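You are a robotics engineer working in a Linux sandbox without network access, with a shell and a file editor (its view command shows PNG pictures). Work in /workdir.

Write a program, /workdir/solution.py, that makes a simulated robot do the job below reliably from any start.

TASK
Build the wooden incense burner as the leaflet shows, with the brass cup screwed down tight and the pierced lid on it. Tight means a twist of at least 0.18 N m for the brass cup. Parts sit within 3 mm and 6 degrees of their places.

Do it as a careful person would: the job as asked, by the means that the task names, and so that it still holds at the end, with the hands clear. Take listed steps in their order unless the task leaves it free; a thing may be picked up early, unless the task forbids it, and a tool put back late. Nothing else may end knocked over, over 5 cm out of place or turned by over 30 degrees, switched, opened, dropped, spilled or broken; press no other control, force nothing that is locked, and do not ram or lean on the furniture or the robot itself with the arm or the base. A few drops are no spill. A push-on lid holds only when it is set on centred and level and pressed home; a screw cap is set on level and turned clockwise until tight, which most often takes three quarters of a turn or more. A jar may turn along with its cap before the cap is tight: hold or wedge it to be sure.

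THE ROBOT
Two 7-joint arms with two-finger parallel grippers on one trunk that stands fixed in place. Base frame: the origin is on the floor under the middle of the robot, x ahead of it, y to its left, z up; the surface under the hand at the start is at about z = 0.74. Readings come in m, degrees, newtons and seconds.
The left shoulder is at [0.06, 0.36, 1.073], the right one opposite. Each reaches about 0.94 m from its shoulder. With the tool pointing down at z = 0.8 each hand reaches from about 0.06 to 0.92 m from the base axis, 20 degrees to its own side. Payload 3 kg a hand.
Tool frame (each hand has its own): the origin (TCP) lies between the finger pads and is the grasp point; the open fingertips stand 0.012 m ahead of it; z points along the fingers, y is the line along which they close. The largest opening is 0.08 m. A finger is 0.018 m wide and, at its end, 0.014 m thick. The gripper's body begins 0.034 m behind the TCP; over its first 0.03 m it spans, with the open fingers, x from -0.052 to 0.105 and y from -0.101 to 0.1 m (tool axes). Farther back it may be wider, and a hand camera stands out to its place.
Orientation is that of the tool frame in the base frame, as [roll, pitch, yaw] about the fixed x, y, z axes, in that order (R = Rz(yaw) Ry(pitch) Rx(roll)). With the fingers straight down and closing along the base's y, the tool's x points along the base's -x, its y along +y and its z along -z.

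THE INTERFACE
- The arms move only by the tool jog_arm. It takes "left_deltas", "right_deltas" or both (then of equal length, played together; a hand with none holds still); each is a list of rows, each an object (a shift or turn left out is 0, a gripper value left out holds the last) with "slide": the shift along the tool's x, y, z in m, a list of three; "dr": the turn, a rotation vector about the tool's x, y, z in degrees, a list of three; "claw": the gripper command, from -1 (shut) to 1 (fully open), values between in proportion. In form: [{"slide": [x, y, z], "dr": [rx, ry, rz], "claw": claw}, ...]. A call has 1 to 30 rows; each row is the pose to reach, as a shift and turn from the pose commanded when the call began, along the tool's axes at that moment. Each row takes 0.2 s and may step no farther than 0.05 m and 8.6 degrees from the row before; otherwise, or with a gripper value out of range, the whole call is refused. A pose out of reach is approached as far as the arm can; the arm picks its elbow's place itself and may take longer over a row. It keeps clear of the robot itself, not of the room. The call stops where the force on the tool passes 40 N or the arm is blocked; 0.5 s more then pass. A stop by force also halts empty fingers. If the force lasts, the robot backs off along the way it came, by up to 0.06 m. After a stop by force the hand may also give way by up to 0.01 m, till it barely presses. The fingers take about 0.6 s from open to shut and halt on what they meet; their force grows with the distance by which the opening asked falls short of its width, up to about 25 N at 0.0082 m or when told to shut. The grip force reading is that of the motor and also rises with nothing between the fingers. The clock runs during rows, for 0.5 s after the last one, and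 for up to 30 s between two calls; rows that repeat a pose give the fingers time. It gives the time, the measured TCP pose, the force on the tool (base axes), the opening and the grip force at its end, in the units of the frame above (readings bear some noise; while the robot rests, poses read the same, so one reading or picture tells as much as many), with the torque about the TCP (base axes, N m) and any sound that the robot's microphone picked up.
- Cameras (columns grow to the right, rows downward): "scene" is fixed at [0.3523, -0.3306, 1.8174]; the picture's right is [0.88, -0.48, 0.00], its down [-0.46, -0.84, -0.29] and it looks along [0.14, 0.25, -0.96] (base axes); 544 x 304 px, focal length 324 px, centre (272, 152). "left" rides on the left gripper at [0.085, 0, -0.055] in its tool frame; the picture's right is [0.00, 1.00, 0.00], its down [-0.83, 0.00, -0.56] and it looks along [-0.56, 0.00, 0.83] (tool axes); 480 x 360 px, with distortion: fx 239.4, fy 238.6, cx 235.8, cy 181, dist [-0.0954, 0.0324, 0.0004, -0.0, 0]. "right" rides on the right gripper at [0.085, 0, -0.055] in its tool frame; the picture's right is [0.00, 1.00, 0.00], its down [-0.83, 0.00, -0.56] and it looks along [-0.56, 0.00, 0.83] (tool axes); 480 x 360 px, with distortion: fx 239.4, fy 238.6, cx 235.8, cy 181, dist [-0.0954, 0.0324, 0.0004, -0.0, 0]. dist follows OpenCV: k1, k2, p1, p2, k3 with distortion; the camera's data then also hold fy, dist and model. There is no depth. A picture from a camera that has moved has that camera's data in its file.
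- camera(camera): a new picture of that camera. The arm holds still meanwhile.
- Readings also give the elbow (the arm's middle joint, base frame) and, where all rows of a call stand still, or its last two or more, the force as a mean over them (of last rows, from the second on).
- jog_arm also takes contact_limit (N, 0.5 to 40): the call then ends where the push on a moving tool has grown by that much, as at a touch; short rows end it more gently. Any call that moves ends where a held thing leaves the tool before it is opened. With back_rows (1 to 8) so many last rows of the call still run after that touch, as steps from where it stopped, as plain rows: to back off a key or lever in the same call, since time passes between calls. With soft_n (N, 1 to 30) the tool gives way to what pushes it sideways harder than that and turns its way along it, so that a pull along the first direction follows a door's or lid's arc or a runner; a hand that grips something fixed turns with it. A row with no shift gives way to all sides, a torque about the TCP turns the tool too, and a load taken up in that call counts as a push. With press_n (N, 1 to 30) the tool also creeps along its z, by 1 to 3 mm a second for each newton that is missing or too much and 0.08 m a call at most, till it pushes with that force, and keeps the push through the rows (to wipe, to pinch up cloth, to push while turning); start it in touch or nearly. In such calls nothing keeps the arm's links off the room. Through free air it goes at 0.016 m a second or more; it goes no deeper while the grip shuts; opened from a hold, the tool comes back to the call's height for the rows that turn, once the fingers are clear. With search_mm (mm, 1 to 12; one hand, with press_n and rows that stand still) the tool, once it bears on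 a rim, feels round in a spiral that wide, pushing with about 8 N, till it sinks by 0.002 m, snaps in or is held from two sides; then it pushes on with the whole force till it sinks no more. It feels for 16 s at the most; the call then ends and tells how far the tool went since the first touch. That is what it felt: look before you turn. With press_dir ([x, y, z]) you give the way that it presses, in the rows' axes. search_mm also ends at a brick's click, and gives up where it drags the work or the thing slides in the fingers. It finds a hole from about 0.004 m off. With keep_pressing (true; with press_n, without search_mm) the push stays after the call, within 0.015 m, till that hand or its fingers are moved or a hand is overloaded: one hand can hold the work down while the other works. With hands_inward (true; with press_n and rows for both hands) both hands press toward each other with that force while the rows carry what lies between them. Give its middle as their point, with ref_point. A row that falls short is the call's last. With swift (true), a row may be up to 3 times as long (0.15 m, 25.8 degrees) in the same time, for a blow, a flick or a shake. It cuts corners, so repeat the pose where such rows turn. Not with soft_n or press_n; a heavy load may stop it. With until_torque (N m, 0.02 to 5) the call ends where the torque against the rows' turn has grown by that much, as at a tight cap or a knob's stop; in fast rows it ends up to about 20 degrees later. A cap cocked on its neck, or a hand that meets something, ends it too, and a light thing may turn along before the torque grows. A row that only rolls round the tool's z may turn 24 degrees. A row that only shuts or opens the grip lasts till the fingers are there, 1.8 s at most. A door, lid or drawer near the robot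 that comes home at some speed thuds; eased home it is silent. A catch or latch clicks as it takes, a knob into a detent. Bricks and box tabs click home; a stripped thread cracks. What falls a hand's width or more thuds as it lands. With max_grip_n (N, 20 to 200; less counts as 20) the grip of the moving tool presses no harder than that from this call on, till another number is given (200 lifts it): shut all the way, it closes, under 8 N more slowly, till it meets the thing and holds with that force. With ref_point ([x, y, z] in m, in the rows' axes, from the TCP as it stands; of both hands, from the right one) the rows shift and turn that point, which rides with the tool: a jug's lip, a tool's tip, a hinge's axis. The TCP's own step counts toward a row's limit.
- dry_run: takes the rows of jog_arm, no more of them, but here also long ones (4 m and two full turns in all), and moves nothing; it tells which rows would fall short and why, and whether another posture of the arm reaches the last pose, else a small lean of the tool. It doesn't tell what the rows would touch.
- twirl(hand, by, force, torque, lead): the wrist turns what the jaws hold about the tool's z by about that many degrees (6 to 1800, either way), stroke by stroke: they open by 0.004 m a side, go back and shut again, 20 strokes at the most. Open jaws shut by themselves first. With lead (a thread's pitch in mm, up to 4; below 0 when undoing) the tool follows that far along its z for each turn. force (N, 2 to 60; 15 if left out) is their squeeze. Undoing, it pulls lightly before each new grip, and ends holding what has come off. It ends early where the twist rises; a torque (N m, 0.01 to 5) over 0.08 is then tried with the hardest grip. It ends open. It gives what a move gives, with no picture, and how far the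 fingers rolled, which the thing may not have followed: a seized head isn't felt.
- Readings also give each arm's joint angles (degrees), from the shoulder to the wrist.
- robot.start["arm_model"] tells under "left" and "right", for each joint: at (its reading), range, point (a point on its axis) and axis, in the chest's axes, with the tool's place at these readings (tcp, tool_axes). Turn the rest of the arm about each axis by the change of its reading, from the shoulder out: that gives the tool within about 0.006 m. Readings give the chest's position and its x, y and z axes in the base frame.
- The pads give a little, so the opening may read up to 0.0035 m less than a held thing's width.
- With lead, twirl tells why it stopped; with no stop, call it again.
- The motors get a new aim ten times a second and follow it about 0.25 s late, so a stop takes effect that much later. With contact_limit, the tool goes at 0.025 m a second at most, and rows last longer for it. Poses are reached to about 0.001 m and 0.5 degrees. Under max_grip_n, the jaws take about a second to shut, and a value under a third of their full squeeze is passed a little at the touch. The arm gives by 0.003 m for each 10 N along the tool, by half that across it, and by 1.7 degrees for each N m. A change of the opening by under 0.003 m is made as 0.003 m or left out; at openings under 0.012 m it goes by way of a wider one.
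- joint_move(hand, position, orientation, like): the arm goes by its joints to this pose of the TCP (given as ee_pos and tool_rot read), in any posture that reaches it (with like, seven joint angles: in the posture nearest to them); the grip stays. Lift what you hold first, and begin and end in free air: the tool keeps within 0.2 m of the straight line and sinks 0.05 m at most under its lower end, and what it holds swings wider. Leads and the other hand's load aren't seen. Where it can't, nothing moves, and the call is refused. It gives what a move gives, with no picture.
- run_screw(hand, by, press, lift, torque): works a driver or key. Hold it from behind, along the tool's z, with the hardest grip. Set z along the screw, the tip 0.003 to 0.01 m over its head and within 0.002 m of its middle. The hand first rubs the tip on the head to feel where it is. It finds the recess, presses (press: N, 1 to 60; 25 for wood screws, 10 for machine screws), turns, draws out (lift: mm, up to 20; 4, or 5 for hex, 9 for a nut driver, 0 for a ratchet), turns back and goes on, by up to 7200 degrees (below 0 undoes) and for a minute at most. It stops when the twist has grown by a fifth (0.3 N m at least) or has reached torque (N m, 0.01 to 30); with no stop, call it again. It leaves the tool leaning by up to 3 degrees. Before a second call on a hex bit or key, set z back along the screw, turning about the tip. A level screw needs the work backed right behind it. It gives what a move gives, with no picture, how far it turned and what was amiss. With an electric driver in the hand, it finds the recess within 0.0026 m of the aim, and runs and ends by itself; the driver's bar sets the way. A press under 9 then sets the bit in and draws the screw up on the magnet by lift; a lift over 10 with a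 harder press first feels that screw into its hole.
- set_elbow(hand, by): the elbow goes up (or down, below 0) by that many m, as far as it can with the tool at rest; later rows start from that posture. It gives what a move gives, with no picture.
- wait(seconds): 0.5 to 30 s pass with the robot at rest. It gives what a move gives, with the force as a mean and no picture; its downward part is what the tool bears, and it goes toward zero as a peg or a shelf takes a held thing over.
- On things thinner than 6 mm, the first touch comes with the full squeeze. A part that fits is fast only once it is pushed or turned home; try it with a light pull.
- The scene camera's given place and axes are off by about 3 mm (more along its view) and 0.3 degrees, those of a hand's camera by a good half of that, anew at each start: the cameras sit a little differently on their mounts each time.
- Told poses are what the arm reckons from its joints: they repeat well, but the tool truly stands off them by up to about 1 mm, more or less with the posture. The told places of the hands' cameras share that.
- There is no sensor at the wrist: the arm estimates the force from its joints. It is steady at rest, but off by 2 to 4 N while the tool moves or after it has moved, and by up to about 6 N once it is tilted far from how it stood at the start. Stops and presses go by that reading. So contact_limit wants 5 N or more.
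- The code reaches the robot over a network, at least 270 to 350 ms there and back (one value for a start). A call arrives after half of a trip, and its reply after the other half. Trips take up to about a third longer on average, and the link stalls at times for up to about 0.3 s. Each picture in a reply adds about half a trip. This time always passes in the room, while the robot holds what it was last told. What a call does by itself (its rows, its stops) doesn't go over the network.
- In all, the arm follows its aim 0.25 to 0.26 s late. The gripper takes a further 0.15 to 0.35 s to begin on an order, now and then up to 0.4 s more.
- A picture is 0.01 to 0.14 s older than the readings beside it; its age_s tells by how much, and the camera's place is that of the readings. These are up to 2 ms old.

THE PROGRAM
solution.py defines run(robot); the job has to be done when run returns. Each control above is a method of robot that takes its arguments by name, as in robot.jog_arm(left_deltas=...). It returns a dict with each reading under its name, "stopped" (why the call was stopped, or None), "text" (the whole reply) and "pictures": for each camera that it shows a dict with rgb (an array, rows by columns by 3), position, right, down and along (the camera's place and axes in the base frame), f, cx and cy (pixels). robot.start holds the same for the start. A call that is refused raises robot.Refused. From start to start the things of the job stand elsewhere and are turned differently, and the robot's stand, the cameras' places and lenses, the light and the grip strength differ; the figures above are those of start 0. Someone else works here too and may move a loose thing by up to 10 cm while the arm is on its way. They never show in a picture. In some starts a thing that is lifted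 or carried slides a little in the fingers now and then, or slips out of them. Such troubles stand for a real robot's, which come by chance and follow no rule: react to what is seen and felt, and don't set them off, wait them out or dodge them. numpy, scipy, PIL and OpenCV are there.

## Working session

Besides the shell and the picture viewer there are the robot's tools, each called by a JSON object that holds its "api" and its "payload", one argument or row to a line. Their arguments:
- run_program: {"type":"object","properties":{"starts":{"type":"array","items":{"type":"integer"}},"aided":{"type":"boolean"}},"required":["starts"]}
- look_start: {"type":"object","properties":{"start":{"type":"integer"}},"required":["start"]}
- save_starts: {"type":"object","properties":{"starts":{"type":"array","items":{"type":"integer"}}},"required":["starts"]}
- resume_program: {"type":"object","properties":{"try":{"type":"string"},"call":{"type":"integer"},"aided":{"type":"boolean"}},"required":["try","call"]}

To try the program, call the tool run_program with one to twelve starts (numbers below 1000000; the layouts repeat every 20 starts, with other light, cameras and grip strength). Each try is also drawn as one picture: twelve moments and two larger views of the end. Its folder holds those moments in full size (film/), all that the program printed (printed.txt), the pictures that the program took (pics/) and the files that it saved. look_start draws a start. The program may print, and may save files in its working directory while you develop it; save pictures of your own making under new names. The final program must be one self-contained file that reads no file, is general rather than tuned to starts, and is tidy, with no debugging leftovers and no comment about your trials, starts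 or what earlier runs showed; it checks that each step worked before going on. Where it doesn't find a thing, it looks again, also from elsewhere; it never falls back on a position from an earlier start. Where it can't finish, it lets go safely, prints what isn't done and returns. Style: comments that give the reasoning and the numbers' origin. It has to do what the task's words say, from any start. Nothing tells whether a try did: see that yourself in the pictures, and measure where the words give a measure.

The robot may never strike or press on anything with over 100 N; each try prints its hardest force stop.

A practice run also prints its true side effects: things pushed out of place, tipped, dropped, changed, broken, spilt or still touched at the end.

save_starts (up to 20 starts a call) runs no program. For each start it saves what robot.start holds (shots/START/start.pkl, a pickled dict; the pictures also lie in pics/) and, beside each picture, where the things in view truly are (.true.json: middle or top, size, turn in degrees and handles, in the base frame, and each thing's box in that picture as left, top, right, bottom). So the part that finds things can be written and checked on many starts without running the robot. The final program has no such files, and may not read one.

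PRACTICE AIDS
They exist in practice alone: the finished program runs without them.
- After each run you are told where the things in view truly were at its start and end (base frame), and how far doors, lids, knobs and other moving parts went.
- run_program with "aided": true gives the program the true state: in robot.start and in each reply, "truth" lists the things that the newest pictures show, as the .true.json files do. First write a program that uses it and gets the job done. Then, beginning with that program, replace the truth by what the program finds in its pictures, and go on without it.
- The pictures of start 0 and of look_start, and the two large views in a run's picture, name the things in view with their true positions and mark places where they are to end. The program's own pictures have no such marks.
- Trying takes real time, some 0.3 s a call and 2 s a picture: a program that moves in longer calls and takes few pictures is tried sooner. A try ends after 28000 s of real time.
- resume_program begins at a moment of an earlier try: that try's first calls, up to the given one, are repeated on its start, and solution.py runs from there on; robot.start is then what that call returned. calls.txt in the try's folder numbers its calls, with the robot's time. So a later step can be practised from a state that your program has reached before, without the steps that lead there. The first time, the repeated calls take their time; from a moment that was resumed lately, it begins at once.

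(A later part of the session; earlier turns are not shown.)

```bash
cd /workdir && cat src/e_build.py
```

```text
# ---------------------------------------------------------------- ways to grip

# Height and width of the pillar's upper collar, of the cup's wall above the crown's rim and
# of the lid's knob.
HOLDS = {"pillar": (56 * MM, 17 * MM), "cup": (44 * MM, 53 * MM), "lid": (44 * MM, 15 * MM)}
# Tilts from which a part that is let go on the table still falls back upright.
RIGHTS_ITSELF = {"pillar": (0,), "crown": (0,), "cup": (0, 15), "lid": (0, 20, 38)}
LYING = 40           # degrees of tilt

# A pose of the tool with the jaws' opening on the way there, how unwelcome it is, and the
# width that the jaws should find or the seat that the part should get to.
Option = namedtuple("Option", "tool opening penalty width seat", defaults=(0, 0, None))


def backed(tool, by):
    return tool @ Pose(-UP * by)


def room(option, points):
    """The hand's least clearance at an option and on the way to it."""
    tool = option.tool
    way = [tool, backed(tool, 0.035), backed(tool, 0.07), tool.raised(0.04), tool.raised(0.09)]
    return min(clearance(pose, option.opening, points) for pose in way)


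def grasp(tool, width, penalty):
    return Option(tool, min(width + 20 * MM, 0.08), penalty, width)


def grasps(name, pose):
    if name == "crown":
        # The crown is wider than the jaws, so they pinch a wall, which flares by 21.5 degrees.
        return [grasp(pose @ hand_pose(turn(UP, yaw) @ [0, 46.5 * side * MM, 32 * MM], yaw,
                                       (-21.5 * side, 0, 0)), 8 * MM, 0)
                for yaw in range(0, 360, 90) for side in (-1, 1)]
    if pose.tilt > LYING:
        return lying_grasps(name, pose)
    height, width = HOLDS[name]
    # Slantwise to the rack, the next pillar is neither in the fingers' nor in the camera's way.
    yaws = (55, 125, 235, 305) if name == "pillar" and pose.height > 0.01 else range(0, 360, 15)
    return [grasp(pose @ hand_pose(UP * height, yaw, (0, lean, 0)), width, abs(lean))
            for yaw in yaws for lean in (0, -22, 22)]


def lying_grasps(name, pose):
    """A hand that leans toward a lying part's top can stand it up by leaning the other way.

    Where there is no room for that, a hand from straight above can at least fetch it out.
    """
    def over(point, yaw, lean):
        tool = hand_pose(point, yaw, (0, lean, 0))
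        lowest = abs(tool.R[2]) @ [9, 0, 10] * MM        # the corner of a fingertip
        return tool.at_height(max(tool.height, lowest + 1.5 * MM))

    height, width = HOLDS[name]
    found = []
    for end in (pose, pose @ END_OVER_END) if name == "pillar" else (pose,):
        yaw, point = bearing(end.axis), end(UP * height)
        found += [grasp(over(point, yaw + turned_by, lean), width, penalty)
                  for turned_by, lean, penalty in ((0, 45, 0), (0, 0, 40), (180, 0, 40))]
        if name == "pillar":                             # by its ends, if it lies along a thing
            found += [grasp(over(end([0, aside * MM, 35 * MM]), yaw + 90, 0), 70 * MM, 60)
                      for aside in (-4, 4)]
    return found


# ---------------------------------------------------------------- building

# How far above its seat a part first meets the burner: the pillar's peg, the rod through the
# crown's floor, the rod in the cup's base, the lid's lip.
FIRST_TOUCH = {"pillar": 10 * MM, "crown": 25 * MM, "cup": 10 * MM, "lid": 7.5 * MM}
THREAD = 4 * MM          # the cup rests this far above its seat until it is turned
CUP_OPENING = 63 * MM    # any wider, and a finger beside the mounted cup meets the crown
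HOLD_DOWN_N = 9          # so pressed, the burner only turns along at 0.5 N m; unpressed at 0.2
# Hand positions from which the cameras, tipped 15 degrees downward, cover the table.
LOOKOUTS = [(0.45, -0.33), (0.47, -0.08), (0.47, 0.18), (0.62, -0.45), (0.62, -0.2),
            (0.6, 0.05), (0.62, 0.38), (0.38, 0.35), (0.38, -0.2)]


class Builder:
    def __init__(self, robot):
        self.hands = [Hand(robot, "left"), Hand(robot, "right")]
        self.hand = self.hands[1]    # one hand works at a time
        self.table = Table()
        self.holes = list(PILLAR_SEATS)
        self.part = None             # name of the part in the fingers
        self.grip = None             # its pose in the tool's frame
        self.misses = 0              # how often it has failed to go home

    def use(self, hand):
        self.hands[hand is self.hands[0]].park()
        self.hand = hand

    # ------------------------------------------------------------ looking

    def look(self, wanted=None):
        view = self.hand.look()
        self.table.update(view, wanted, [self.measure_grip(view)] if self.part else [])

    def measure_grip(self, view):
        held = measure_held(view, SHAPES[self.part], self.grip, list(self.table.things.values()))
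        log('held', self.part, held, view.tool.inverse() @ held.pose)  #DEV
        if self.hand.width < 2 * MM or held.score < 0.3:
            raise Setback(f"the {self.part} isn't where it should be in the fingers")
        self.grip = view.tool.inverse() @ held.pose
        return held

    def search(self, name, found):
        """Looks from one place after another, the nearest first, until found() holds."""
        places = list(LOOKOUTS)
        if name == "pillar" and "rack" in self.table.things:
            places.append(tuple(self.table.things["rack"].middle[:2]))
        while not found():
            if not places:
                self.table.tumbled.add(name)
                raise Moved(f"the {name} is nowhere to be seen")
            x, y = min(places, key=lambda xy: length(xy - self.hand.pose.p[:2]))
            places.remove((x, y))
            pose = hand_pose([x, y, TABLE_Z + HIGH], 0, (0, 15, 0))
            if not self.part:
                self.use(self.hands[int(y < 0)])
            if self.hand.stretch(pose) < 0.72:
                self.hand.travel(pose, None if self.part else 0.08)
                self.look()

    def find(self, name):
        self.search(name, lambda: name in self.table.things)
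        return self.table.things[name]

    def loose(self, name):
        """The known parts of that name that still wait, a fallen pillar before the racked ones."""
        things = self.table.things
        return [things[name]] if name in things else self.table.racked * (name == "pillar")

    # ------------------------------------------------------------ choosing the hand's pose

    def carry_height(self):
        """The height at which a held part's underside clears the burner, with room to slide."""
        return self.table.shapes["burner"].corners[:, 2].max() + 25 * MM

    def choose(self, options, height, without=None):
        """The roomiest option that the hand can get to, down from that height; or None."""
        points = self.table.obstacles(without)
        ranked = []
        for option in options:
            wrist = self.hand.wrist_turn(option.tool)
            gap = room(option, points) if abs(wrist) < 135 else 0
            if gap > 0:
                # 20 mm of room is plenty; beyond that the wrist's comfort decides.
                cost = option.penalty + abs(wrist - 25 * self.hand.side) / 25 - min(gap / MM, 20)
                ranked.append((cost, option))
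        for cost, option in sorted(ranked, key=lambda entry: entry[0])[:40]:
            if self.hand.reaches(option.tool.at_height(height), option.tool):
                log('choose', self.hand.name, round(cost, 1), round(self.hand.wrist_turn(option.tool)), option.tool, len(ranked))  #DEV
                return option
        log('no choice', self.hand.name, len(options), len(ranked))  #DEV
        return None

    # ------------------------------------------------------------ picking up, setting down

    def fetch(self, name):
        """Takes a part; one that doesn't stand upright is first stood on the table."""
        for _ in range(4):
            if self.pick(name).pose.tilt < 2:
                return
            self.set_down()
        raise Setback(f"the {name} won't stand")

    def pick(self, name):
        """Grips a part and lifts it; gives the part as it stood."""
        burner = self.find("burner")
        self.search(name, lambda: self.loose(name))
        thing = min(self.loose(name), key=lambda part: length(part.middle - burner.middle))
        thing, option = self.hover_over(name, thing, burner)
        racked = thing in self.table.racked
        thing, option = self.close_in(name, thing, option)
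        hand = self.hand
        hand.creep(option.tool)
        hand.grip(0)
        log('grip', name, hand.width, hand.pose.inverse() @ thing.pose)  #DEV
        if not -7 * MM < hand.width - option.width < 2 * MM:         # the pads give
            self.let_go(option.opening)
            self.table.tumbled.add(name)
            raise Setback(f"the fingers didn't close on the {name}")
        self.part, self.grip = name, hand.pose.inverse() @ thing.pose
        if name == "pillar" and self.grip.inverse().p[2] < 35 * MM:
            self.grip = self.grip @ END_OVER_END
        self.table.things.pop(name, None)
        self.table.racked = [p for p in self.table.racked if length(p.middle - thing.middle) > 0.02]
        # Away from over the rack, where a falling pillar would knock the others about.
        hand.rise(self.carry_height() + 55 * MM, (-0.05 * racked, 0, 0))
        return thing

    def hover_over(self, name, thing, burner):
        """Goes above the part and looks; follows it if someone has moved it meanwhile."""
        height = self.carry_height() + 30 * MM
        for _ in range(4):
            option = self.choose_grasp(name, thing, burner, height)
            self.hand.travel(option.tool.at_height(height), option.opening)
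            self.look("rack" if thing in self.table.racked else name)
            expected = thing.middle
            thing = min(self.loose(name), key=lambda p: length(p.middle - expected), default=None)
            if thing is None:
                break
            shift = (thing.middle - expected) * [1, 1, 0]
            option = option._replace(tool=option.tool.shifted(shift))
            if length(shift) < 8 * MM and room(option, self.table.obstacles(thing)) > 0:
                return thing, option
        raise Moved(f"the {name} isn't where it was")

    def choose_grasp(self, name, thing, burner, height):
        """Best with the hand that reaches both the part and the burner with ease."""
        for hand in sorted(self.hands,
                           key=lambda hand: max(hand.stretch(thing.pose), hand.stretch(burner.pose))):
            self.use(hand)
            option = self.choose(grasps(name, thing.pose), height, thing)
            if option:
                return option
        self.table.things.pop(name, None)
        raise Setback(f"neither hand has a free way to the {name}")

    def close_in(self, name, thing, option):
        """A last look from 35 mm before the grip; gives the part and the grip as seen there."""
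        self.hand.go(backed(option.tool, 70 * MM))
        self.hand.creep(backed(option.tool, 35 * MM))
        seen = self.table.close_up(self.hand.look(), name, thing)
        log('close', name, seen)  #DEV
        if seen.score < FOUND or length(seen.middle - thing.middle) > 8 * MM:
            raise Moved(f"the {name} isn't where it was")

        def change(other):
            step = option.tool.inverse() @ other.tool
            return length(step.p) / MM + length(rotvec(step.R))

        nearest = min(grasps(name, seen.pose), key=change)
        if change(nearest) > 25:
            raise Moved(f"the {name} has turned")
        self.hand.go(backed(nearest.tool, 30 * MM))
        return seen, nearest

    def release_opening(self):
        return min(self.hand.width + 11 * MM, 0.08)

    def let_go(self, opening):
        self.part = None
        self.hand.grip(opening)
        self.hand.go(backed(self.hand.aim, 40 * MM), step=10 * MM)

    def ways_to_set_down(self):
        """Upright, or tilted no more than it recovers from; failing that, with the hand upright."""
        hand = self.hand
        burner = self.table.last_seen["burner"].pose
        builder = min(self.hands, key=lambda other: other.stretch(burner))
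        spots = [spot for spot in self.table.free_spots()
                 if all(0.33 < one.stretch(Pose(spot)) < 0.7 for one in (hand, builder))]
        lean = yaw_and_lean(self.grip.inverse())[1]
        leans = [(lean - unit(lean) * min(slack, length(lean)), slack)
                 for slack in RIGHTS_ITSELF[self.part]]
        leans += [((0, 0, 0), 100)] * int(length(lean) > LYING)
        corners = self.grip(SHAPES[self.part].corners)
        for spot in sorted(spots, key=lambda spot: length(spot - hand.pose.p))[:16:2]:
            for yaw in range(0, 360, 30):
                for lean, penalty in leans:
                    tool = hand_pose(spot, yaw, lean)
                    tool = tool.raised(TABLE_Z - tool(corners)[:, 2].min())
                    # Leaning outward, away from the shoulder, is what the wrist does best.
                    outward = tool.axis @ unit((spot - hand.shoulder) * [1, 1, 0])
                    way = length((spot - hand.pose.p)[:2])
                    yield Option(tool, self.release_opening(), penalty - 20 * outward + 20 * way)

    def set_down(self):
        """Puts the held part on a free spot of the table and looks how it stands."""
        hand, name = self.hand, self.part
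        height = self.carry_height() + 55 * MM
        hand.rise(height)
        option = self.choose(list(self.ways_to_set_down()), height)
        if not option:
            raise Setback(f"there is no room to set the {name} down")
        hand.go(option.tool.at_height(height), step=0.03)
        hand.go(option.tool.raised(30 * MM))             # it may have slid down by that much
        hand.feel(option.tool.raised(-1.5 * MM), 8)
        log('down', hand.pose, hand.reading('wrist_force'), hand.reply['stopped'])  #DEV
        self.table.tumbled.add(name)
        self.let_go(option.opening)
        hand.travel(hand_pose(option.tool.at_height(height).p, yaw_and_lean(option.tool)[0]))
        self.look(name)

    # ------------------------------------------------------------ joining

    def hover_at(self, seat):
        """Carries the part over a seat and looks; gives the seat, turned as suits the hand."""
        yaws = range(0, 360, 90) if self.part == "crown" else np.arange(22.5, 360, 45)
        seats = [seat @ Pose(R=turn(UP, yaw)) for yaw in yaws]
        if self.part != "crown":
            self.grip = without_spin(self.grip, Pose(R=DOWN))
        for _ in range(4):
            hold = self.grip.inverse()
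            height = self.carry_height() + hold.p[2]
            self.hand.rise(height)
            pose = self.find("burner").pose
            option = self.choose([Option(pose @ seat @ hold, self.release_opening(), seat=seat)
                                  for seat in seats], height)
            if not option:
                raise Setback(f"held like this, the {self.part} can't be brought to its seat")
            self.hand.go(option.tool.at_height(height), step=0.03)
            self.look("burner")
            if "burner" in self.table.things:
                moved = (pose @ seat).inverse() @ self.table.things["burner"].pose @ seat
                slid = length(self.grip.inverse().p - hold.p)
                if length(moved.p) < 8 * MM and abs(wrap(moved.yaw)) < 5 and slid < 5 * MM:
                    return option.seat
        raise Moved("the burner isn't where it was")

    def compare(self, seat):
        """The held part's pose and that of its seat, both from one new picture."""
        view = self.hand.look()
        held = self.measure_grip(view)
        seen = self.table.refit(view, "burner", [held])
        if not seen:
            raise Moved("the burner isn't where it was")
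        # The burner stands level, whatever slight tilt its fit has taken on.
        goal = Pose((seen.pose @ seat).p, turn(UP, seen.pose.yaw) @ seat.R)
        log('compare', seen, 'off', ((held.pose.p - goal.p) @ view.tool.R / MM).round(1))  #DEV
        return held.pose, goal if self.part == "crown" else without_spin(goal, held.pose)

    def align(self, seat):
        """Centres the part 5 mm above its first touch; gives the way down to its seat."""
        gap = FIRST_TOUCH[self.part] + 5 * MM
        self.hand.creep((self.table.things["burner"].pose @ seat).raised(gap) @ self.grip.inverse())
        # After a miss, aim 0.8 mm aside, another way each time, in case the picture misleads.
        aside = turn(UP, 137 * self.misses)[0] * 0.8 * MM * (self.misses > 1)
        for _ in range(6):
            held, goal = self.compare(seat)
            shift, angles = goal.raised(gap).p + aside - held.p, rotvec(goal.R @ held.R.T)
            if length(shift[:2]) < 0.6 * MM and length(angles) < 0.7:
                return gap - shift[2]
            if length(shift[:2]) > 12 * MM:
                raise Moved("the burner isn't where it was")
            # The joints stick by about 0.5 mm and then overshoot, so go only most of the way.
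            nudge = Pose(held.p + 0.8 * shift, rotmat(0.8 * angles) @ held.R) @ held.inverse()
            self.hand.go(nudge @ self.hand.aim, step=5 * MM)
        return gap - 0.2 * shift[2]

    def join(self, seat):
        """Sets the held part into its seat and sees that it is home; keeps hold of it."""
        hand = self.hand
        seat = self.hover_at(seat)
        way = self.align(seat)
        before = self.grip
        hand.feel(hand.aim.raised(-way - 3 * MM))    # 3 mm past the seat make a push of 10 N
        log('push', hand.reading('wrist_force'), hand.reply['stopped'])  #DEV
        held, goal = self.compare(seat)
        off = held.p - goal.p - UP * THREAD * (self.part == "cup")
        if off[2] > 2.2 * MM or length(off[:2]) > 3 * MM or held.tilt > 4:
            self.misses += 1
            raise Setback(f"the {self.part} didn't go home")
        self.misses = 0
        # If the seat has drawn the part's lower end aside, the hand follows: a pillar that is
        # let go 2 degrees askew springs out of its hole.
        drawn = hand.aim.R @ (self.grip.p - before.p) * [1, 1, 0]
        if length(drawn) > 0.8 * MM:
            hand.go(hand.aim.shifted(drawn))
            self.compare(seat)  #DEV

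    def sits(self, name, seat):
        """Whether the part is in that seat of the burner; in doubt, looks from other sides too."""
        hand = self.hand
        for turned_by in (None, 50 * hand.side, -10 * hand.side):
            if turned_by is not None:
                over = (self.table.things["burner"].pose @ seat).at_height(self.carry_height() + 0.07)
                hand.travel(hand_pose(over.p, hand.middle_yaw(over) + turned_by))
            view = hand.look()
            expected = Thing(SHAPES[name], self.table.things["burner"].pose @ seat)
            burner = self.table.refit(view, "burner", [expected])
            if burner:
                goal = burner.pose @ seat
                part = fit(view, Thing(SHAPES[name], goal), SEATED, [burner])
                log('sits', name, burner, part, 'off', ((part.pose.p - goal.p) @ view.tool.R / MM).round(1))  #DEV
                if part.score > 0.4 and length(part.pose.p - goal.p) < 2.5 * MM:
                    return True
        return False

    def confirm(self, name, seat):
        """Lets go of a joined part and, if it stays in its seat, counts it as of the burner."""
        self.let_go(self.release_opening())
        if not self.sits(name, seat):
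            self.table.tumbled.add(name)
            raise Setback(f"the {name} didn't stay in its seat")
        self.table.add_to_burner(name, seat)

    # ------------------------------------------------------------ screwing

    def twist(self, angle, axis):
        """Turns the cup clockwise, pressing down; gives the torque against the turn."""
        hand = self.hand
        steps = np.linspace(0, -angle, int(np.ceil(angle / 8)) + 1)[1:]
        poses = [Pose(axis, turn(UP, step)) @ hand.aim.shifted(-axis) for step in steps]
        stopped = hand.play(poses, press_n=HOLD_DOWN_N, press_dir=(-hand.aim.R[2]).tolist())
        if stopped:
            raise Setback(f"the cup couldn't be turned ({stopped})")
        return hand.reading("moment")[2]

    def grip_mounted_cup(self):
        """Winds the wrist back for a stroke of 240 degrees, above the cup, and looks and grips."""
        def stroke_start():
            centre = self.find("burner").pose.at_height(SEATS["cup"].p[2] + 46 * MM)
            if self.hand.stretch(centre) > 0.72:
                self.use(min(self.hands, key=lambda hand: hand.stretch(centre)))
            return hand_pose(centre.p, self.hand.middle_yaw(centre) + 122)

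        for _ in range(4):
            self.hand_over_cup(stroke_start())
            tool = stroke_start()
            if length((self.hand.pose.p - tool.p)[:2]) < 6 * MM:
                self.hand.go(tool.raised(28 * MM))
                self.hand.creep(tool)
                self.hand.grip(0)
                if abs(self.hand.width - HOLDS["cup"][1]) > 7 * MM:
                    raise Setback("the fingers didn't close on the cup")
                return tool
        raise Moved("the burner isn't where it was")

    def hand_over_cup(self, tool):
        self.hand.travel(tool.raised(45 * MM), CUP_OPENING)
        view = self.hand.look()
        cup = Thing(SHAPES["cup"], self.table.things["burner"].pose @ SEATS["cup"])
        if not self.table.refit(view, "burner", [cup]):
            self.table.update(view, "burner")

    def tighten(self):
        """Turns the cup until it resists with 0.3 N m: the 0.18 asked plus the reading's error."""
        free = []        # the readings while it turns freely give the torque's zero
        for _ in range(12):                          # twice the thread's four turns
            start = self.grip_mounted_cup()
            hand = self.hand
            # A stroke ends early if the fingers slide down toward the crown.
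            while hand.wrist_turn(hand.pose) > -95 and hand.pose.height > start.height - 4 * MM:
                torque = self.twist(30, hand.aim.p)
                log('tw', len(free), torque, hand.pose, hand.reading('wrist_force'))  #DEV
                # One reading is off by up to 0.15 N m, so the mean of eight has to bear it out.
                zero = np.median(free) if len(free) > 5 else 0.1
                if torque < zero + 0.22:
                    free.append(torque)
                elif np.mean([self.twist(2, hand.aim.p) for _ in range(8)]) > zero + 0.3:
                    self.confirm("cup", SEATS["cup"])
                    return
            hand.grip(CUP_OPENING)
        raise Setback("the cup doesn't get tight")

    # ------------------------------------------------------------ the leaflet's steps

    def add(self, name):
        if not self.part:
            self.fetch(name)
        # The far holes first, so that no pillar stands between the camera and the next.
        pose = self.table.last_seen["burner"].pose
        seat = SEATS.get(name) or max(self.holes, key=lambda hole: self.hand.stretch(pose @ hole))
        self.join(seat)
        if name == "cup":
            self.let_go(CUP_OPENING)                 # it is confirmed once it is screwed down
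        else:
            self.confirm(name, seat)
        if name == "pillar":
            self.holes.remove(seat)
        if name != "pillar" or not self.holes:
            del self.table.shapes[name]              # none is left to be looked for

    def back_off(self, keep_hold):
        """After a setback: up and clear of everything, and what is held goes on the table."""
        hand = self.hand
        if self.part:
            hand.grip(0)
            if hand.width < 2 * MM:
                self.table.tumbled.add(self.part)
                self.part = None
        if not self.part:
            hand.grip(self.release_opening())
        hand.rise(self.carry_height() + 60 * MM)
        if not self.part:
            self.look()
        elif not keep_hold:
            self.set_down()

    def insist(self, step, *arguments):
        """Tries a step until it works, six times at the most."""
        setback = None
        for _ in range(6):
            try:
                if setback:
                    self.back_off(isinstance(setback, Moved))
                step(*arguments)
                return True
            except Setback as reason:
                print(f"Setback: {reason}.")
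                setback = reason
        return False

    def survey(self):
        self.search("whole kit", lambda: set(SEARCHES) - {"pillar"} <= set(self.table.things))

    def build(self):
        """Gives the steps that are not done."""
        steps = [(f"put on {name}", self.add, name)
                 for name in ["pillar"] * 4 + ["crown", "cup", "lid"]]
        steps.insert(-1, ("screw cup tight", self.tighten))
        self.insist(self.survey)
        while steps and self.insist(*steps[0][1:]):
            steps.pop(0)
        if steps:
            self.insist(self.back_off, False)
        self.insist(self.hand.park)
        return [step[0] for step in steps]


def run(robot):
    todo = Builder(robot).build()
    print(f"Not done: {', '.join(todo)}." if todo else "The incense burner is built.")
```

```bash
cd /workdir && cat devlog.py xs.py t8.py t17.py crop.py mont.py; cat runs/027_start45/log.txt | cut -c1-220 | tail -90
```

```text
# DEV ONLY
import pickle as _pk
_N = [0, 0]; _T = [None]
def _f(x):
    if isinstance(x, Thing): return _f(x.pose) + f's{x.score:.2f}'
    if isinstance(x, Pose): return '(%.1f %.1f %.1f y%.1f t%.1f)' % (*(x.p / MM), x.yaw, min(x.tilt, 180 - x.tilt) if x.tilt > 150 else x.tilt)
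    return str(x)
def log(*a):
    open('log.txt', 'a').write(f'{_N[0]} ' + ' '.join(_f(x) for x in a) + '\n')
class _Spy:
    def __init__(s, r): s._r = r; s.start = r.start; s.Refused = r.Refused; s.truth = None
    def __getattr__(s, n):
        def f(**k):
            _N[0] += 1
            o = getattr(s._r, n)(**k); s.truth = _T[0] = o.get('truth')
            ex = [l[:150] for l in o['text'].split('\n') if l.startswith(('heard', 'stopped')) and 'changed by as much' not in l or 'fall short' in l]
            if ex: log('  >>', n, *ex)
            return o
        return f
_view_of = Hand.view_of
def _vo(s, pic):
    v = _view_of(s, pic)
    _pk.dump({'pic': pic, 'cam': s.name, 'truth': s.robot.truth, 'me': np.median(s.mount_errors, axis=0), 'last': {k: x for k, x in s.reply.items() if k != 'pictures'}}, open(f'{_N[0]:03d}{s.name[0]}.pkl', 'wb'))
    return v
Hand.view_of = _vo
_update = Table.update
def _up(s, view, wanted=None, held=()):
    old = dict(s.things); _update(s, view, wanted, held)
    log('table', wanted, *[f'{n}{_f(t)}' if t is not old.get(n) else n for n, t in s.things.items()], 'racked', [round(float(p.score), 2) for p in s.racked])
    odd = [(t['name'].split()[-1], t['centre'], t['yaw'], t['tilt']) for t in _T[0] or [] if t['name'].split()[-1] in s.tumbled and t['name'].split()[-1] in s.shapes and t['centre'][2] not in (.791, .821)]
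    if odd: log('truth', *odd)
Table.update = _up
_run = run
_print = print
def print(*a):
    log('PRINT', *a); _print(_N[0], *a)
def run(robot):
    _run(_Spy(robot))
def resume(robot, n, pose, part=None, grip=None):
    robot.start = dict(robot.wait(seconds=0.5)); robot.start['pictures'] = {h: robot.camera(camera=h)['pictures'][h] for h in ('left', 'right')}
    robot.start['arm_model'] = {'left': {'point': [[.06, .36, 0]]}, 'right': {'point': [[.06, -.36, 0]]}}
    b = Builder(_Spy(robot)); sh = SHAPES['foot']
    for s in PILLAR_SEATS: sh = sh + SHAPES['pillar'].placed(s)
    for m in ['crown', 'cup', 'lid'][:n]: sh = sh + SHAPES[m].placed(SEATS[m]); del b.table.shapes[m]
    b.table.shapes['burner'] = sh; b.table.things['burner'] = b.table.last_seen['burner'] = Thing(sh, pose, 0.8); b.part, b.grip = part, grip
    return b

def show(tag, r, h='left', near=None):
    if 'time_s' in r: print(tag, r['time_s'], r[h+'_ee_pos'], r[h+'_tool_rot'], 'F', r[h+'_wrist_force'], r[h+'_moment'], 'w', r[h+'_grip_width'], r[h+'_grip_force'], [l[:90] for l in r['text'].split('\n') if l.startswith(('heard','stopped'))])
    for t in r.get('truth') or []:
        if near is not None and np.linalg.norm(np.subtract(t['centre'][:2], near)) < 0.1: print('    ', tag, t['name'], t['centre'], t['yaw'], t['tilt'])
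def bare_hand(robot, name='left'):
    h = Hand.__new__(Hand); h.robot, h.name, h.reply, h.side = robot, name, robot.start, 1 if name=='left' else -1
    h.shoulder = np.array([.06,.36*h.side,1.073]); h.aim, h.samples = h.pose, 1
    return h
from dev import *
def ld(f):
    d=pickle.load(open(f,'rb')); return load(f,me=d['me'])
def burner(n):
    sh=SHAPES['foot']
    for s in PILLAR_SEATS: sh=sh+SHAPES['pillar'].placed(s)
    for m in ['crown','cup','lid'][:n]: sh=sh+SHAPES[m].placed(SEATS[m])
    return sh
if __name__=='__main__':
  ims=[]
  for f in('131r','133r'):
    v=ld(f'runs/014_start21/{f}.pkl'); print(v.me*1000)
    B=Thing(burner(1),Pose([.652,.0585,.74],turn(UP,19.3))); h=measure_held(v,SHAPES['cup'],Pose([0,0,.044],DOWN),[B]); B=measure(v,B,MEASURED,[h],WIDE)
    ims.append(draw(v,[h,B],2))
  tile(ims,2,'v/a.png')
from t10 import *
# replay table looks with everything tumbled: list differences to the log and any loose pillar
for d in sys.argv[1:]:
    F=lambda n:glob.glob(f'{d}/{int(n):03d}?.pkl')[0]
    T=Table(); T.tumbled={'pillar','cup','lid'}; held=None; out=[]; ts=[]
    for l in open(d+'/log.txt'):
        m=re.match(r'(\d+) held (\w+) (\([^)]*\))',l)
        if m: held=(m.group(1),Thing(SHAPES[m.group(2)],P(m.group(3))))
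        m=re.match(r'(\d+) grip (\w+)',l)
        if m: T.things.pop(m.group(2),None)
        m=re.match(r'(\d+) sits (\w+) (\([^)]*\))s\S+ (\([^)]*\))s(\S+)',l)
        if m and float(m.group(5))>.4:
            n=m.group(2); b=T.things['burner'].pose
            T.add_to_burner(n,SEATS.get(n) or min(PILLAR_SEATS,key=lambda s:length((b@s).p-P(m.group(4)).p)))
        m=re.match(r'(\d+) table (\w+)',l)
        if m:
            v=ld(F(m.group(1))); T.things.pop('pillar',None); t=time.time()
            T.update(v,m.group(2),[held[1]] if held and held[0]==m.group(1) else []); ts.append(time.time()-t)
            for n,p in re.findall(r'(\w+)(\([^)]*\))',l):
                if n not in T.things: out.append(f'{m.group(1)}:no {n}')
                elif length(T.things[n].pose.p-P(p).p)>.006: out.append(f'{m.group(1)}:{n} off t{T.things[n].pose.tilt:.0f}')
            if 'pillar' in T.things: p=T.things['pillar']; out.append(f'{m.group(1)}:pillar{p.middle[:2].round(2)} t{p.pose.tilt:.0f} s{p.score:.2f} d{length(p.middle-v.pose.p):.2f}')
    print(d[9:],len(ts),'%.1fs'%np.mean(ts),out)
import sys,pickle,cv2,numpy as np
# crop.py out cols scale x0 y0 x1 y1 files...  (in flipped image coordinates)
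out,cols,sc=sys.argv[1],int(sys.argv[2]),float(sys.argv[3]); x0,y0,x1,y1=map(int,sys.argv[4:8])
ims=[]
for f in sys.argv[8:]:
    im=pickle.load(open(f,'rb'))['pic']['rgb'][:,:,::-1] if f.endswith('pkl') else cv2.imread(f)
    if im.shape[:2]==(360,480): im=im[::-1,::-1]
    im=cv2.resize(np.ascontiguousarray(im[y0:y1,x0:x1]),None,fx=sc,fy=sc,interpolation=cv2.INTER_CUBIC)
    cv2.putText(im,f.split('/')[-1][:-4],(5,15),0,0.5,(0,255,255),1); ims.append(im)
while len(ims)%cols: ims.append(ims[0]*0)
cv2.imwrite(out,np.vstack([np.hstack(ims[i:i+cols]) for i in range(0,len(ims),cols)]))
import sys,pickle,cv2,numpy as np
# mont.py out cols scale files...
out,cols,sc=sys.argv[1],int(sys.argv[2]),float(sys.argv[3])
ims=[]
for f in sys.argv[4:]:
    if f.endswith('pkl'): im=pickle.load(open(f,'rb'))['pic']['rgb'][:,:,::-1]
    else: im=cv2.imread(f)
    if im.shape[0]==360 and im.shape[1]==480: im=im[::-1,::-1]
    im=cv2.resize(np.ascontiguousarray(im),None,fx=sc,fy=sc,interpolation=cv2.INTER_CUBIC)
    cv2.putText(im,f.split('/')[-1][:-4],(5,15),0,0.5,(0,255,255),1)
    ims.append(im)
H=max(i.shape[0] for i in ims);W=max(i.shape[1] for i in ims)
ims=[cv2.copyMakeBorder(i,0,H-i.shape[0],0,W-i.shape[1],0) for i in ims]
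while len(ims)%cols: ims.append(ims[0]*0)
cv2.imwrite(out,np.vstack([np.hstack(ims[i:i+cols]) for i in range(0,len(ims),cols)]))
87   >> dry_run left hand would fall short: row 2, 3 (row 2: joint 4, 6 at its end (1 is at the shoulder); short by 0.086 m and 23.0 degrees; another posture of the a
88   >> dry_run left hand would fall short: row 3 (row 3: joint 4, 6 at its end (1 is at the shoulder); short by 0.058 m and 0.0 degrees; another posture of the arm r
89 choose left -19.6 4 (470.0 220.0 795.7 y-60.0 t135.1) 143
92 down (469.8 219.6 796.4 y-60.1 t135.2) [0.0, -1.1, 4.2] stopped in row 16 (left hand): the force on the tool changed by as much as was asked; the commanded pose now lies on the row's line, as far along as the tool got
97 table pillar burner rack(655.8 262.9 738.0 y85.8 t0.2)s0.81 crown cup lid pillar(473.4 213.2 740.1 y-3.9 t0.0)s0.78 racked [0.75, 0.8, 0.81]
97 truth ('pillar', [0.474, 0.214, 0.775], -105.0, 0)
98 choose left -19.8 31 (473.4 213.2 796.1 y-33.9 t0.0) 54
100 table pillar burner(520.6 31.3 739.1 y-27.9 t0.1)s0.90 rack crown cup lid pillar(473.7 213.1 740.3 y18.0 t0.0)s0.91 racked [0.75, 0.8, 0.81]
100 truth ('pillar', [0.474, 0.214, 0.775], -105.0, 0)
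103 close pillar (474.3 213.4 740.2 y18.0 t0.0)s0.73
106 grip pillar 0.0159 (0.1 0.4 56.4 y-44.9 t0.2)
108 choose left -5.3 32 (532.0 -6.6 841.6 y-50.4 t0.3) 6
110 hyp 0.55 0.56 0.59
110 held pillar (531.9 -7.1 896.5 y-50.4 t0.2)s0.55 (0.6 0.1 55.4 y0.0 t0.3)
110 table burner burner(519.4 32.8 739.6 y-27.9 t0.4)s0.89 rack crown cup(648.7 41.2 738.9 y0.5 t0.0)s0.91 lid(660.2 -98.5 738.6 y-3.8 t0.0)s0.87 racked [0.75, 0.8, 0.81]
110 truth ('pillar', [0.531, -0.006, 0.931], -128.0, 1)
112 hyp 0.61 0.61 0.63
112 held pillar (531.3 -5.8 800.6 y-50.4 t0.2)s0.61 (0.6 0.1 55.4 y0.0 t0.4)
112 compare (519.7 32.9 740.6 y-27.8 t0.1)s0.78 off [ -0.7  -0.8 -13.9]
114 hyp 0.6 0.61 0.63
114 held pillar (530.9 -4.7 801.3 y-50.4 t0.1)s0.60 (1.0 -0.0 55.4 y0.0 t0.4)
114 compare (519.6 33.1 740.6 y-27.9 t0.1)s0.83 off [  0.2  -0.5 -14.6]
115 push [-1.3, 0.7, 7.7] None
116 hyp 0.64 0.65 0.64
116 held pillar (531.5 -4.9 786.9 y-50.3 t0.1)s0.64 (0.4 -0.1 55.5 y0.0 t0.4)
116 compare (519.8 32.9 740.5 y-27.8 t0.1)s0.87 off [ 0.  -0.1 -0.4]
119 sits pillar (519.9 32.8 740.2 y-28.1 t0.3)s0.79 (531.3 -4.8 786.9 y-28.6 t0.1)s0.78 off [ 0.4 -0.  -0.8]
120 choose left -9.6 22 (649.8 192.0 811.5 y-38.9 t0.1) 9
123 table rack rack(654.3 262.4 739.1 y85.9 t0.0)s0.93 burner(519.4 32.1 740.6 y-28.0 t0.6)s0.88 crown cup(648.9 39.9 739.1 y-0.9 t0.0)s0.87 lid(660.4 -101.3 738.6 y-4.5 t0.0)s0.78 racked [0.79, 0.76, 0.74]
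126 close pillar (650.2 193.3 756.2 y85.8 t0.0)s0.71
129 grip pillar 0.0159 (0.0 -0.2 55.5 y-125.1 t0.1)
131 choose left -2.9 72 (557.8 44.7 841.7 y-5.5 t0.4) 6
133 hyp 0.54 0.52 0.54
133 held pillar (556.9 44.0 896.2 y-6.0 t0.3)s0.54 (0.5 -0.5 55.3 y-0.0 t0.2)
133 table burner rack burner(520.0 32.2 739.4 y-27.9 t0.3)s0.88 crown(637.2 -225.6 739.2 y-4.1 t0.1)s0.80 lid(660.8 -99.1 738.9 y-25.2 t0.0)s0.90 cup(649.7 40.7 738.2 y34.3 t0.0)s0.89 racked [0.76, 0.74]
133 truth ('pillar', [0.557, 0.045, 0.93], -60.0, 0)
135 hyp 0.57 0.57 0.59
135 held pillar (558.0 44.4 800.9 y-5.5 t0.4)s0.57 (0.6 -0.2 54.9 y-0.0 t0.2)
135 compare (520.3 32.8 740.6 y-27.9 t0.2)s0.76 off [  0.3  -0.3 -14.4]
136 push [-2.1, 1.0, 9.9] None
137 hyp 0.64 0.63 0.65
137 held pillar (558.4 43.8 787.2 y-5.5 t0.4)s0.64 (0.6 -0.2 54.8 y-0.0 t0.2)
137 compare (520.3 32.8 740.8 y-27.9 t0.2)s0.78 off [-0.2 -0.8 -0.6]
140 sits pillar (520.3 32.6 740.3 y-28.1 t0.3)s0.78 (558.3 44.1 786.2 y-27.9 t0.4)s0.64 off [ 0.1 -0.2 -0.1]
141 choose left -9.7 17 (653.5 239.4 811.3 y-39.2 t0.7) 9
144 table rack rack(654.3 262.4 739.5 y85.9 t0.1)s0.93 crown(636.9 -228.1 738.8 y-3.9 t0.1)s0.84 burner(519.4 31.9 740.4 y-28.1 t0.3)s0.82 lid cup(649.0 39.2 739.0 y-8.7 t0.0)s0.80 racked [0.77, 0.8]
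147 close pillar (653.5 239.0 756.2 y85.7 t0.0)s0.71
150 grip pillar 0.0159 (-0.6 -0.4 55.8 y-124.9 t0.1)
152 choose left -7.0 78 (481.3 21.1 842.4 y-5.6 t0.2) 6
153   >> jog_arm heard: thud
153 INJECT 0 (562.5 166.3 951.3 y-28.0 t0.1)
153 PRINT Setback: the part slipped out of the fingers.
156 table None rack(655.3 262.5 738.0 y85.9 t0.1)s0.96 crown burner(520.0 31.3 739.4 y-27.8 t0.3)s0.66 lid cup(649.5 39.9 738.3 y-3.8 t0.0)s0.82 pillar(519.1 86.3 748.6 y63.0 t90.0)s0.52 racked [0.8]
156 truth ('pillar', [0.536, 0.123, 0.752], -38.0, 82)
157 choose left 41.4 -47 (544.5 136.2 751.5 y-117.0 t0.0) 1
159 table pillar rack burner(519.2 33.0 739.8 y-28.0 t0.1)s0.85 crown cup(648.6 41.7 739.4 y4.9 t0.0)s0.91 lid(660.4 -99.3 738.4 y-9.5 t0.0)s0.86 pillar(518.3 89.7 748.6 y61.5 t90.0)s0.52 racked [0.8]
159 truth ('pillar', [0.536, 0.123, 0.752], -38.0, 82)
162 close pillar (518.1 92.4 748.6 y60.0 t90.0)s0.34
162 PRINT Setback: the pillar isn't where it was.
165 table None rack crown burner(519.1 33.4 739.5 y-28.1 t0.1)s0.82 lid(660.0 -97.9 738.5 y-8.9 t0.0)s0.89 cup(648.4 42.0 739.1 y-29.3 t0.0)s0.89 pillar(517.3 91.7 748.6 y61.5 t90.0)s0.52 racked [0.8]
165 truth ('pillar', [0.536, 0.123, 0.752], -38.0, 82)
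166 choose left 41.5 -49 (544.0 141.0 751.5 y-118.5 t0.0) 1
168 table pillar rack burner(519.5 33.1 739.6 y-27.9 t0.1)s0.85 crown cup(648.8 41.8 739.2 y6.0 t0.0)s0.92 lid(660.7 -99.3 738.0 y-19.6 t0.0)s0.87 pillar(518.8 90.2 748.6 y61.5 t90.0)s0.52 racked [0.8]
168 truth ('pillar', [0.536, 0.123, 0.752], -38.0, 82)
171 close pillar (517.8 92.6 748.6 y59.8 t90.0)s0.37
171 PRINT Setback: the pillar isn't where it was.
174 table None rack crown burner(519.4 33.5 739.8 y-28.1 t0.1)s0.83 cup(648.7 42.1 739.1 y-22.3 t0.0)s0.89 lid(660.3 -98.0 738.5 y-21.5 t0.0)s0.88 pillar(518.1 88.3 748.6 y63.0 t90.0)s0.52 racked [0.8]
174 truth ('pillar', [0.536, 0.123, 0.752], -38.0, 82)
175 choose left 41.4 -47 (543.5 138.2 751.5 y-117.0 t0.0) 1
177 table pillar rack burner(519.4 33.2 739.7 y-27.9 t0.1)s0.84 crown cup(648.7 41.7 739.0 y-20.5 t0.0)s0.91 lid(660.5 -99.0 738.3 y-21.0 t0.0)s0.87 pillar(517.6 86.3 748.6 y63.0 t90.0)s0.52 racked [0.8]
177 truth ('pillar', [0.536, 0.123, 0.752], -38.0, 82)
180 close pillar (517.5 91.9 748.6 y59.9 t90.0)s0.35
180 PRINT Setback: the pillar isn't where it was.
183 table None rack crown burner(519.6 33.6 740.1 y-28.0 t0.1)s0.82 cup(648.7 42.1 739.4 y15.0 t0.0)s0.89 lid(660.5 -98.3 738.6 y-22.4 t0.0)s0.88 pillar(516.8 88.2 748.6 y61.5 t90.0)s0.52 racked [0.8]
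183 truth ('pillar', [0.536, 0.123, 0.752], -38.0, 82)
184 choose left 41.5 -49 (543.5 137.5 751.5 y-118.5 t0.0) 1
186 table pillar rack burner(519.3 32.9 739.8 y-28.0 t0.1)s0.84 crown cup(648.7 41.6 739.3 y-18.1 t0.0)s0.90 lid(660.5 -99.5 738.2 y-4.3 t0.0)s0.85 pillar(518.1 86.8 748.6 y63.0 t90.0)s0.52 racked [0.8]
186 truth ('pillar', [0.536, 0.123, 0.752], -38.0, 82)
189 close pillar (517.0 92.3 748.6 y59.1 t90.0)s0.38
189 PRINT Setback: the pillar isn't where it was.
192 table None rack crown burner(519.3 33.5 740.1 y-27.9 t0.2)s0.82 cup(648.5 42.0 739.4 y-16.2 t0.0)s0.88 lid(660.3 -98.4 738.6 y-4.1 t0.0)s0.88 pillar(517.6 87.8 748.6 y63.0 t90.0)s0.52 racked [0.8]
192 truth ('pillar', [0.536, 0.123, 0.752], -38.0, 82)
193 choose left 41.4 -47 (543.0 137.7 751.5 y-117.0 t0.0) 1
195 table pillar rack crown burner(519.4 33.3 739.7 y-27.9 t0.1)s0.83 cup(648.8 41.8 739.1 y13.8 t0.0)s0.92 lid(660.7 -99.2 738.0 y-4.8 t0.0)s0.85 pillar(518.8 90.2 748.6 y61.5 t90.0)s0.52 racked [0.8]
195 truth ('pillar', [0.536, 0.123, 0.752], -38.0, 82)
198 close pillar (518.7 91.9 748.6 y60.7 t90.0)s0.36
198 PRINT Setback: the pillar isn't where it was.
201 table None rack crown burner(519.3 33.4 740.1 y-28.0 t0.1)s0.82 lid(660.1 -98.0 738.9 y29.6 t0.0)s0.89 cup(648.5 42.0 739.4 y-26.1 t0.0)s0.89 pillar(515.8 87.2 748.6 y61.5 t90.0)s0.52 racked [0.8]
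201 truth ('pillar', [0.536, 0.123, 0.752], -38.0, 82)
203 PRINT Not done: put on pillar, put on pillar, put on crown, put on cup, screw cup tight, put on lid.
```

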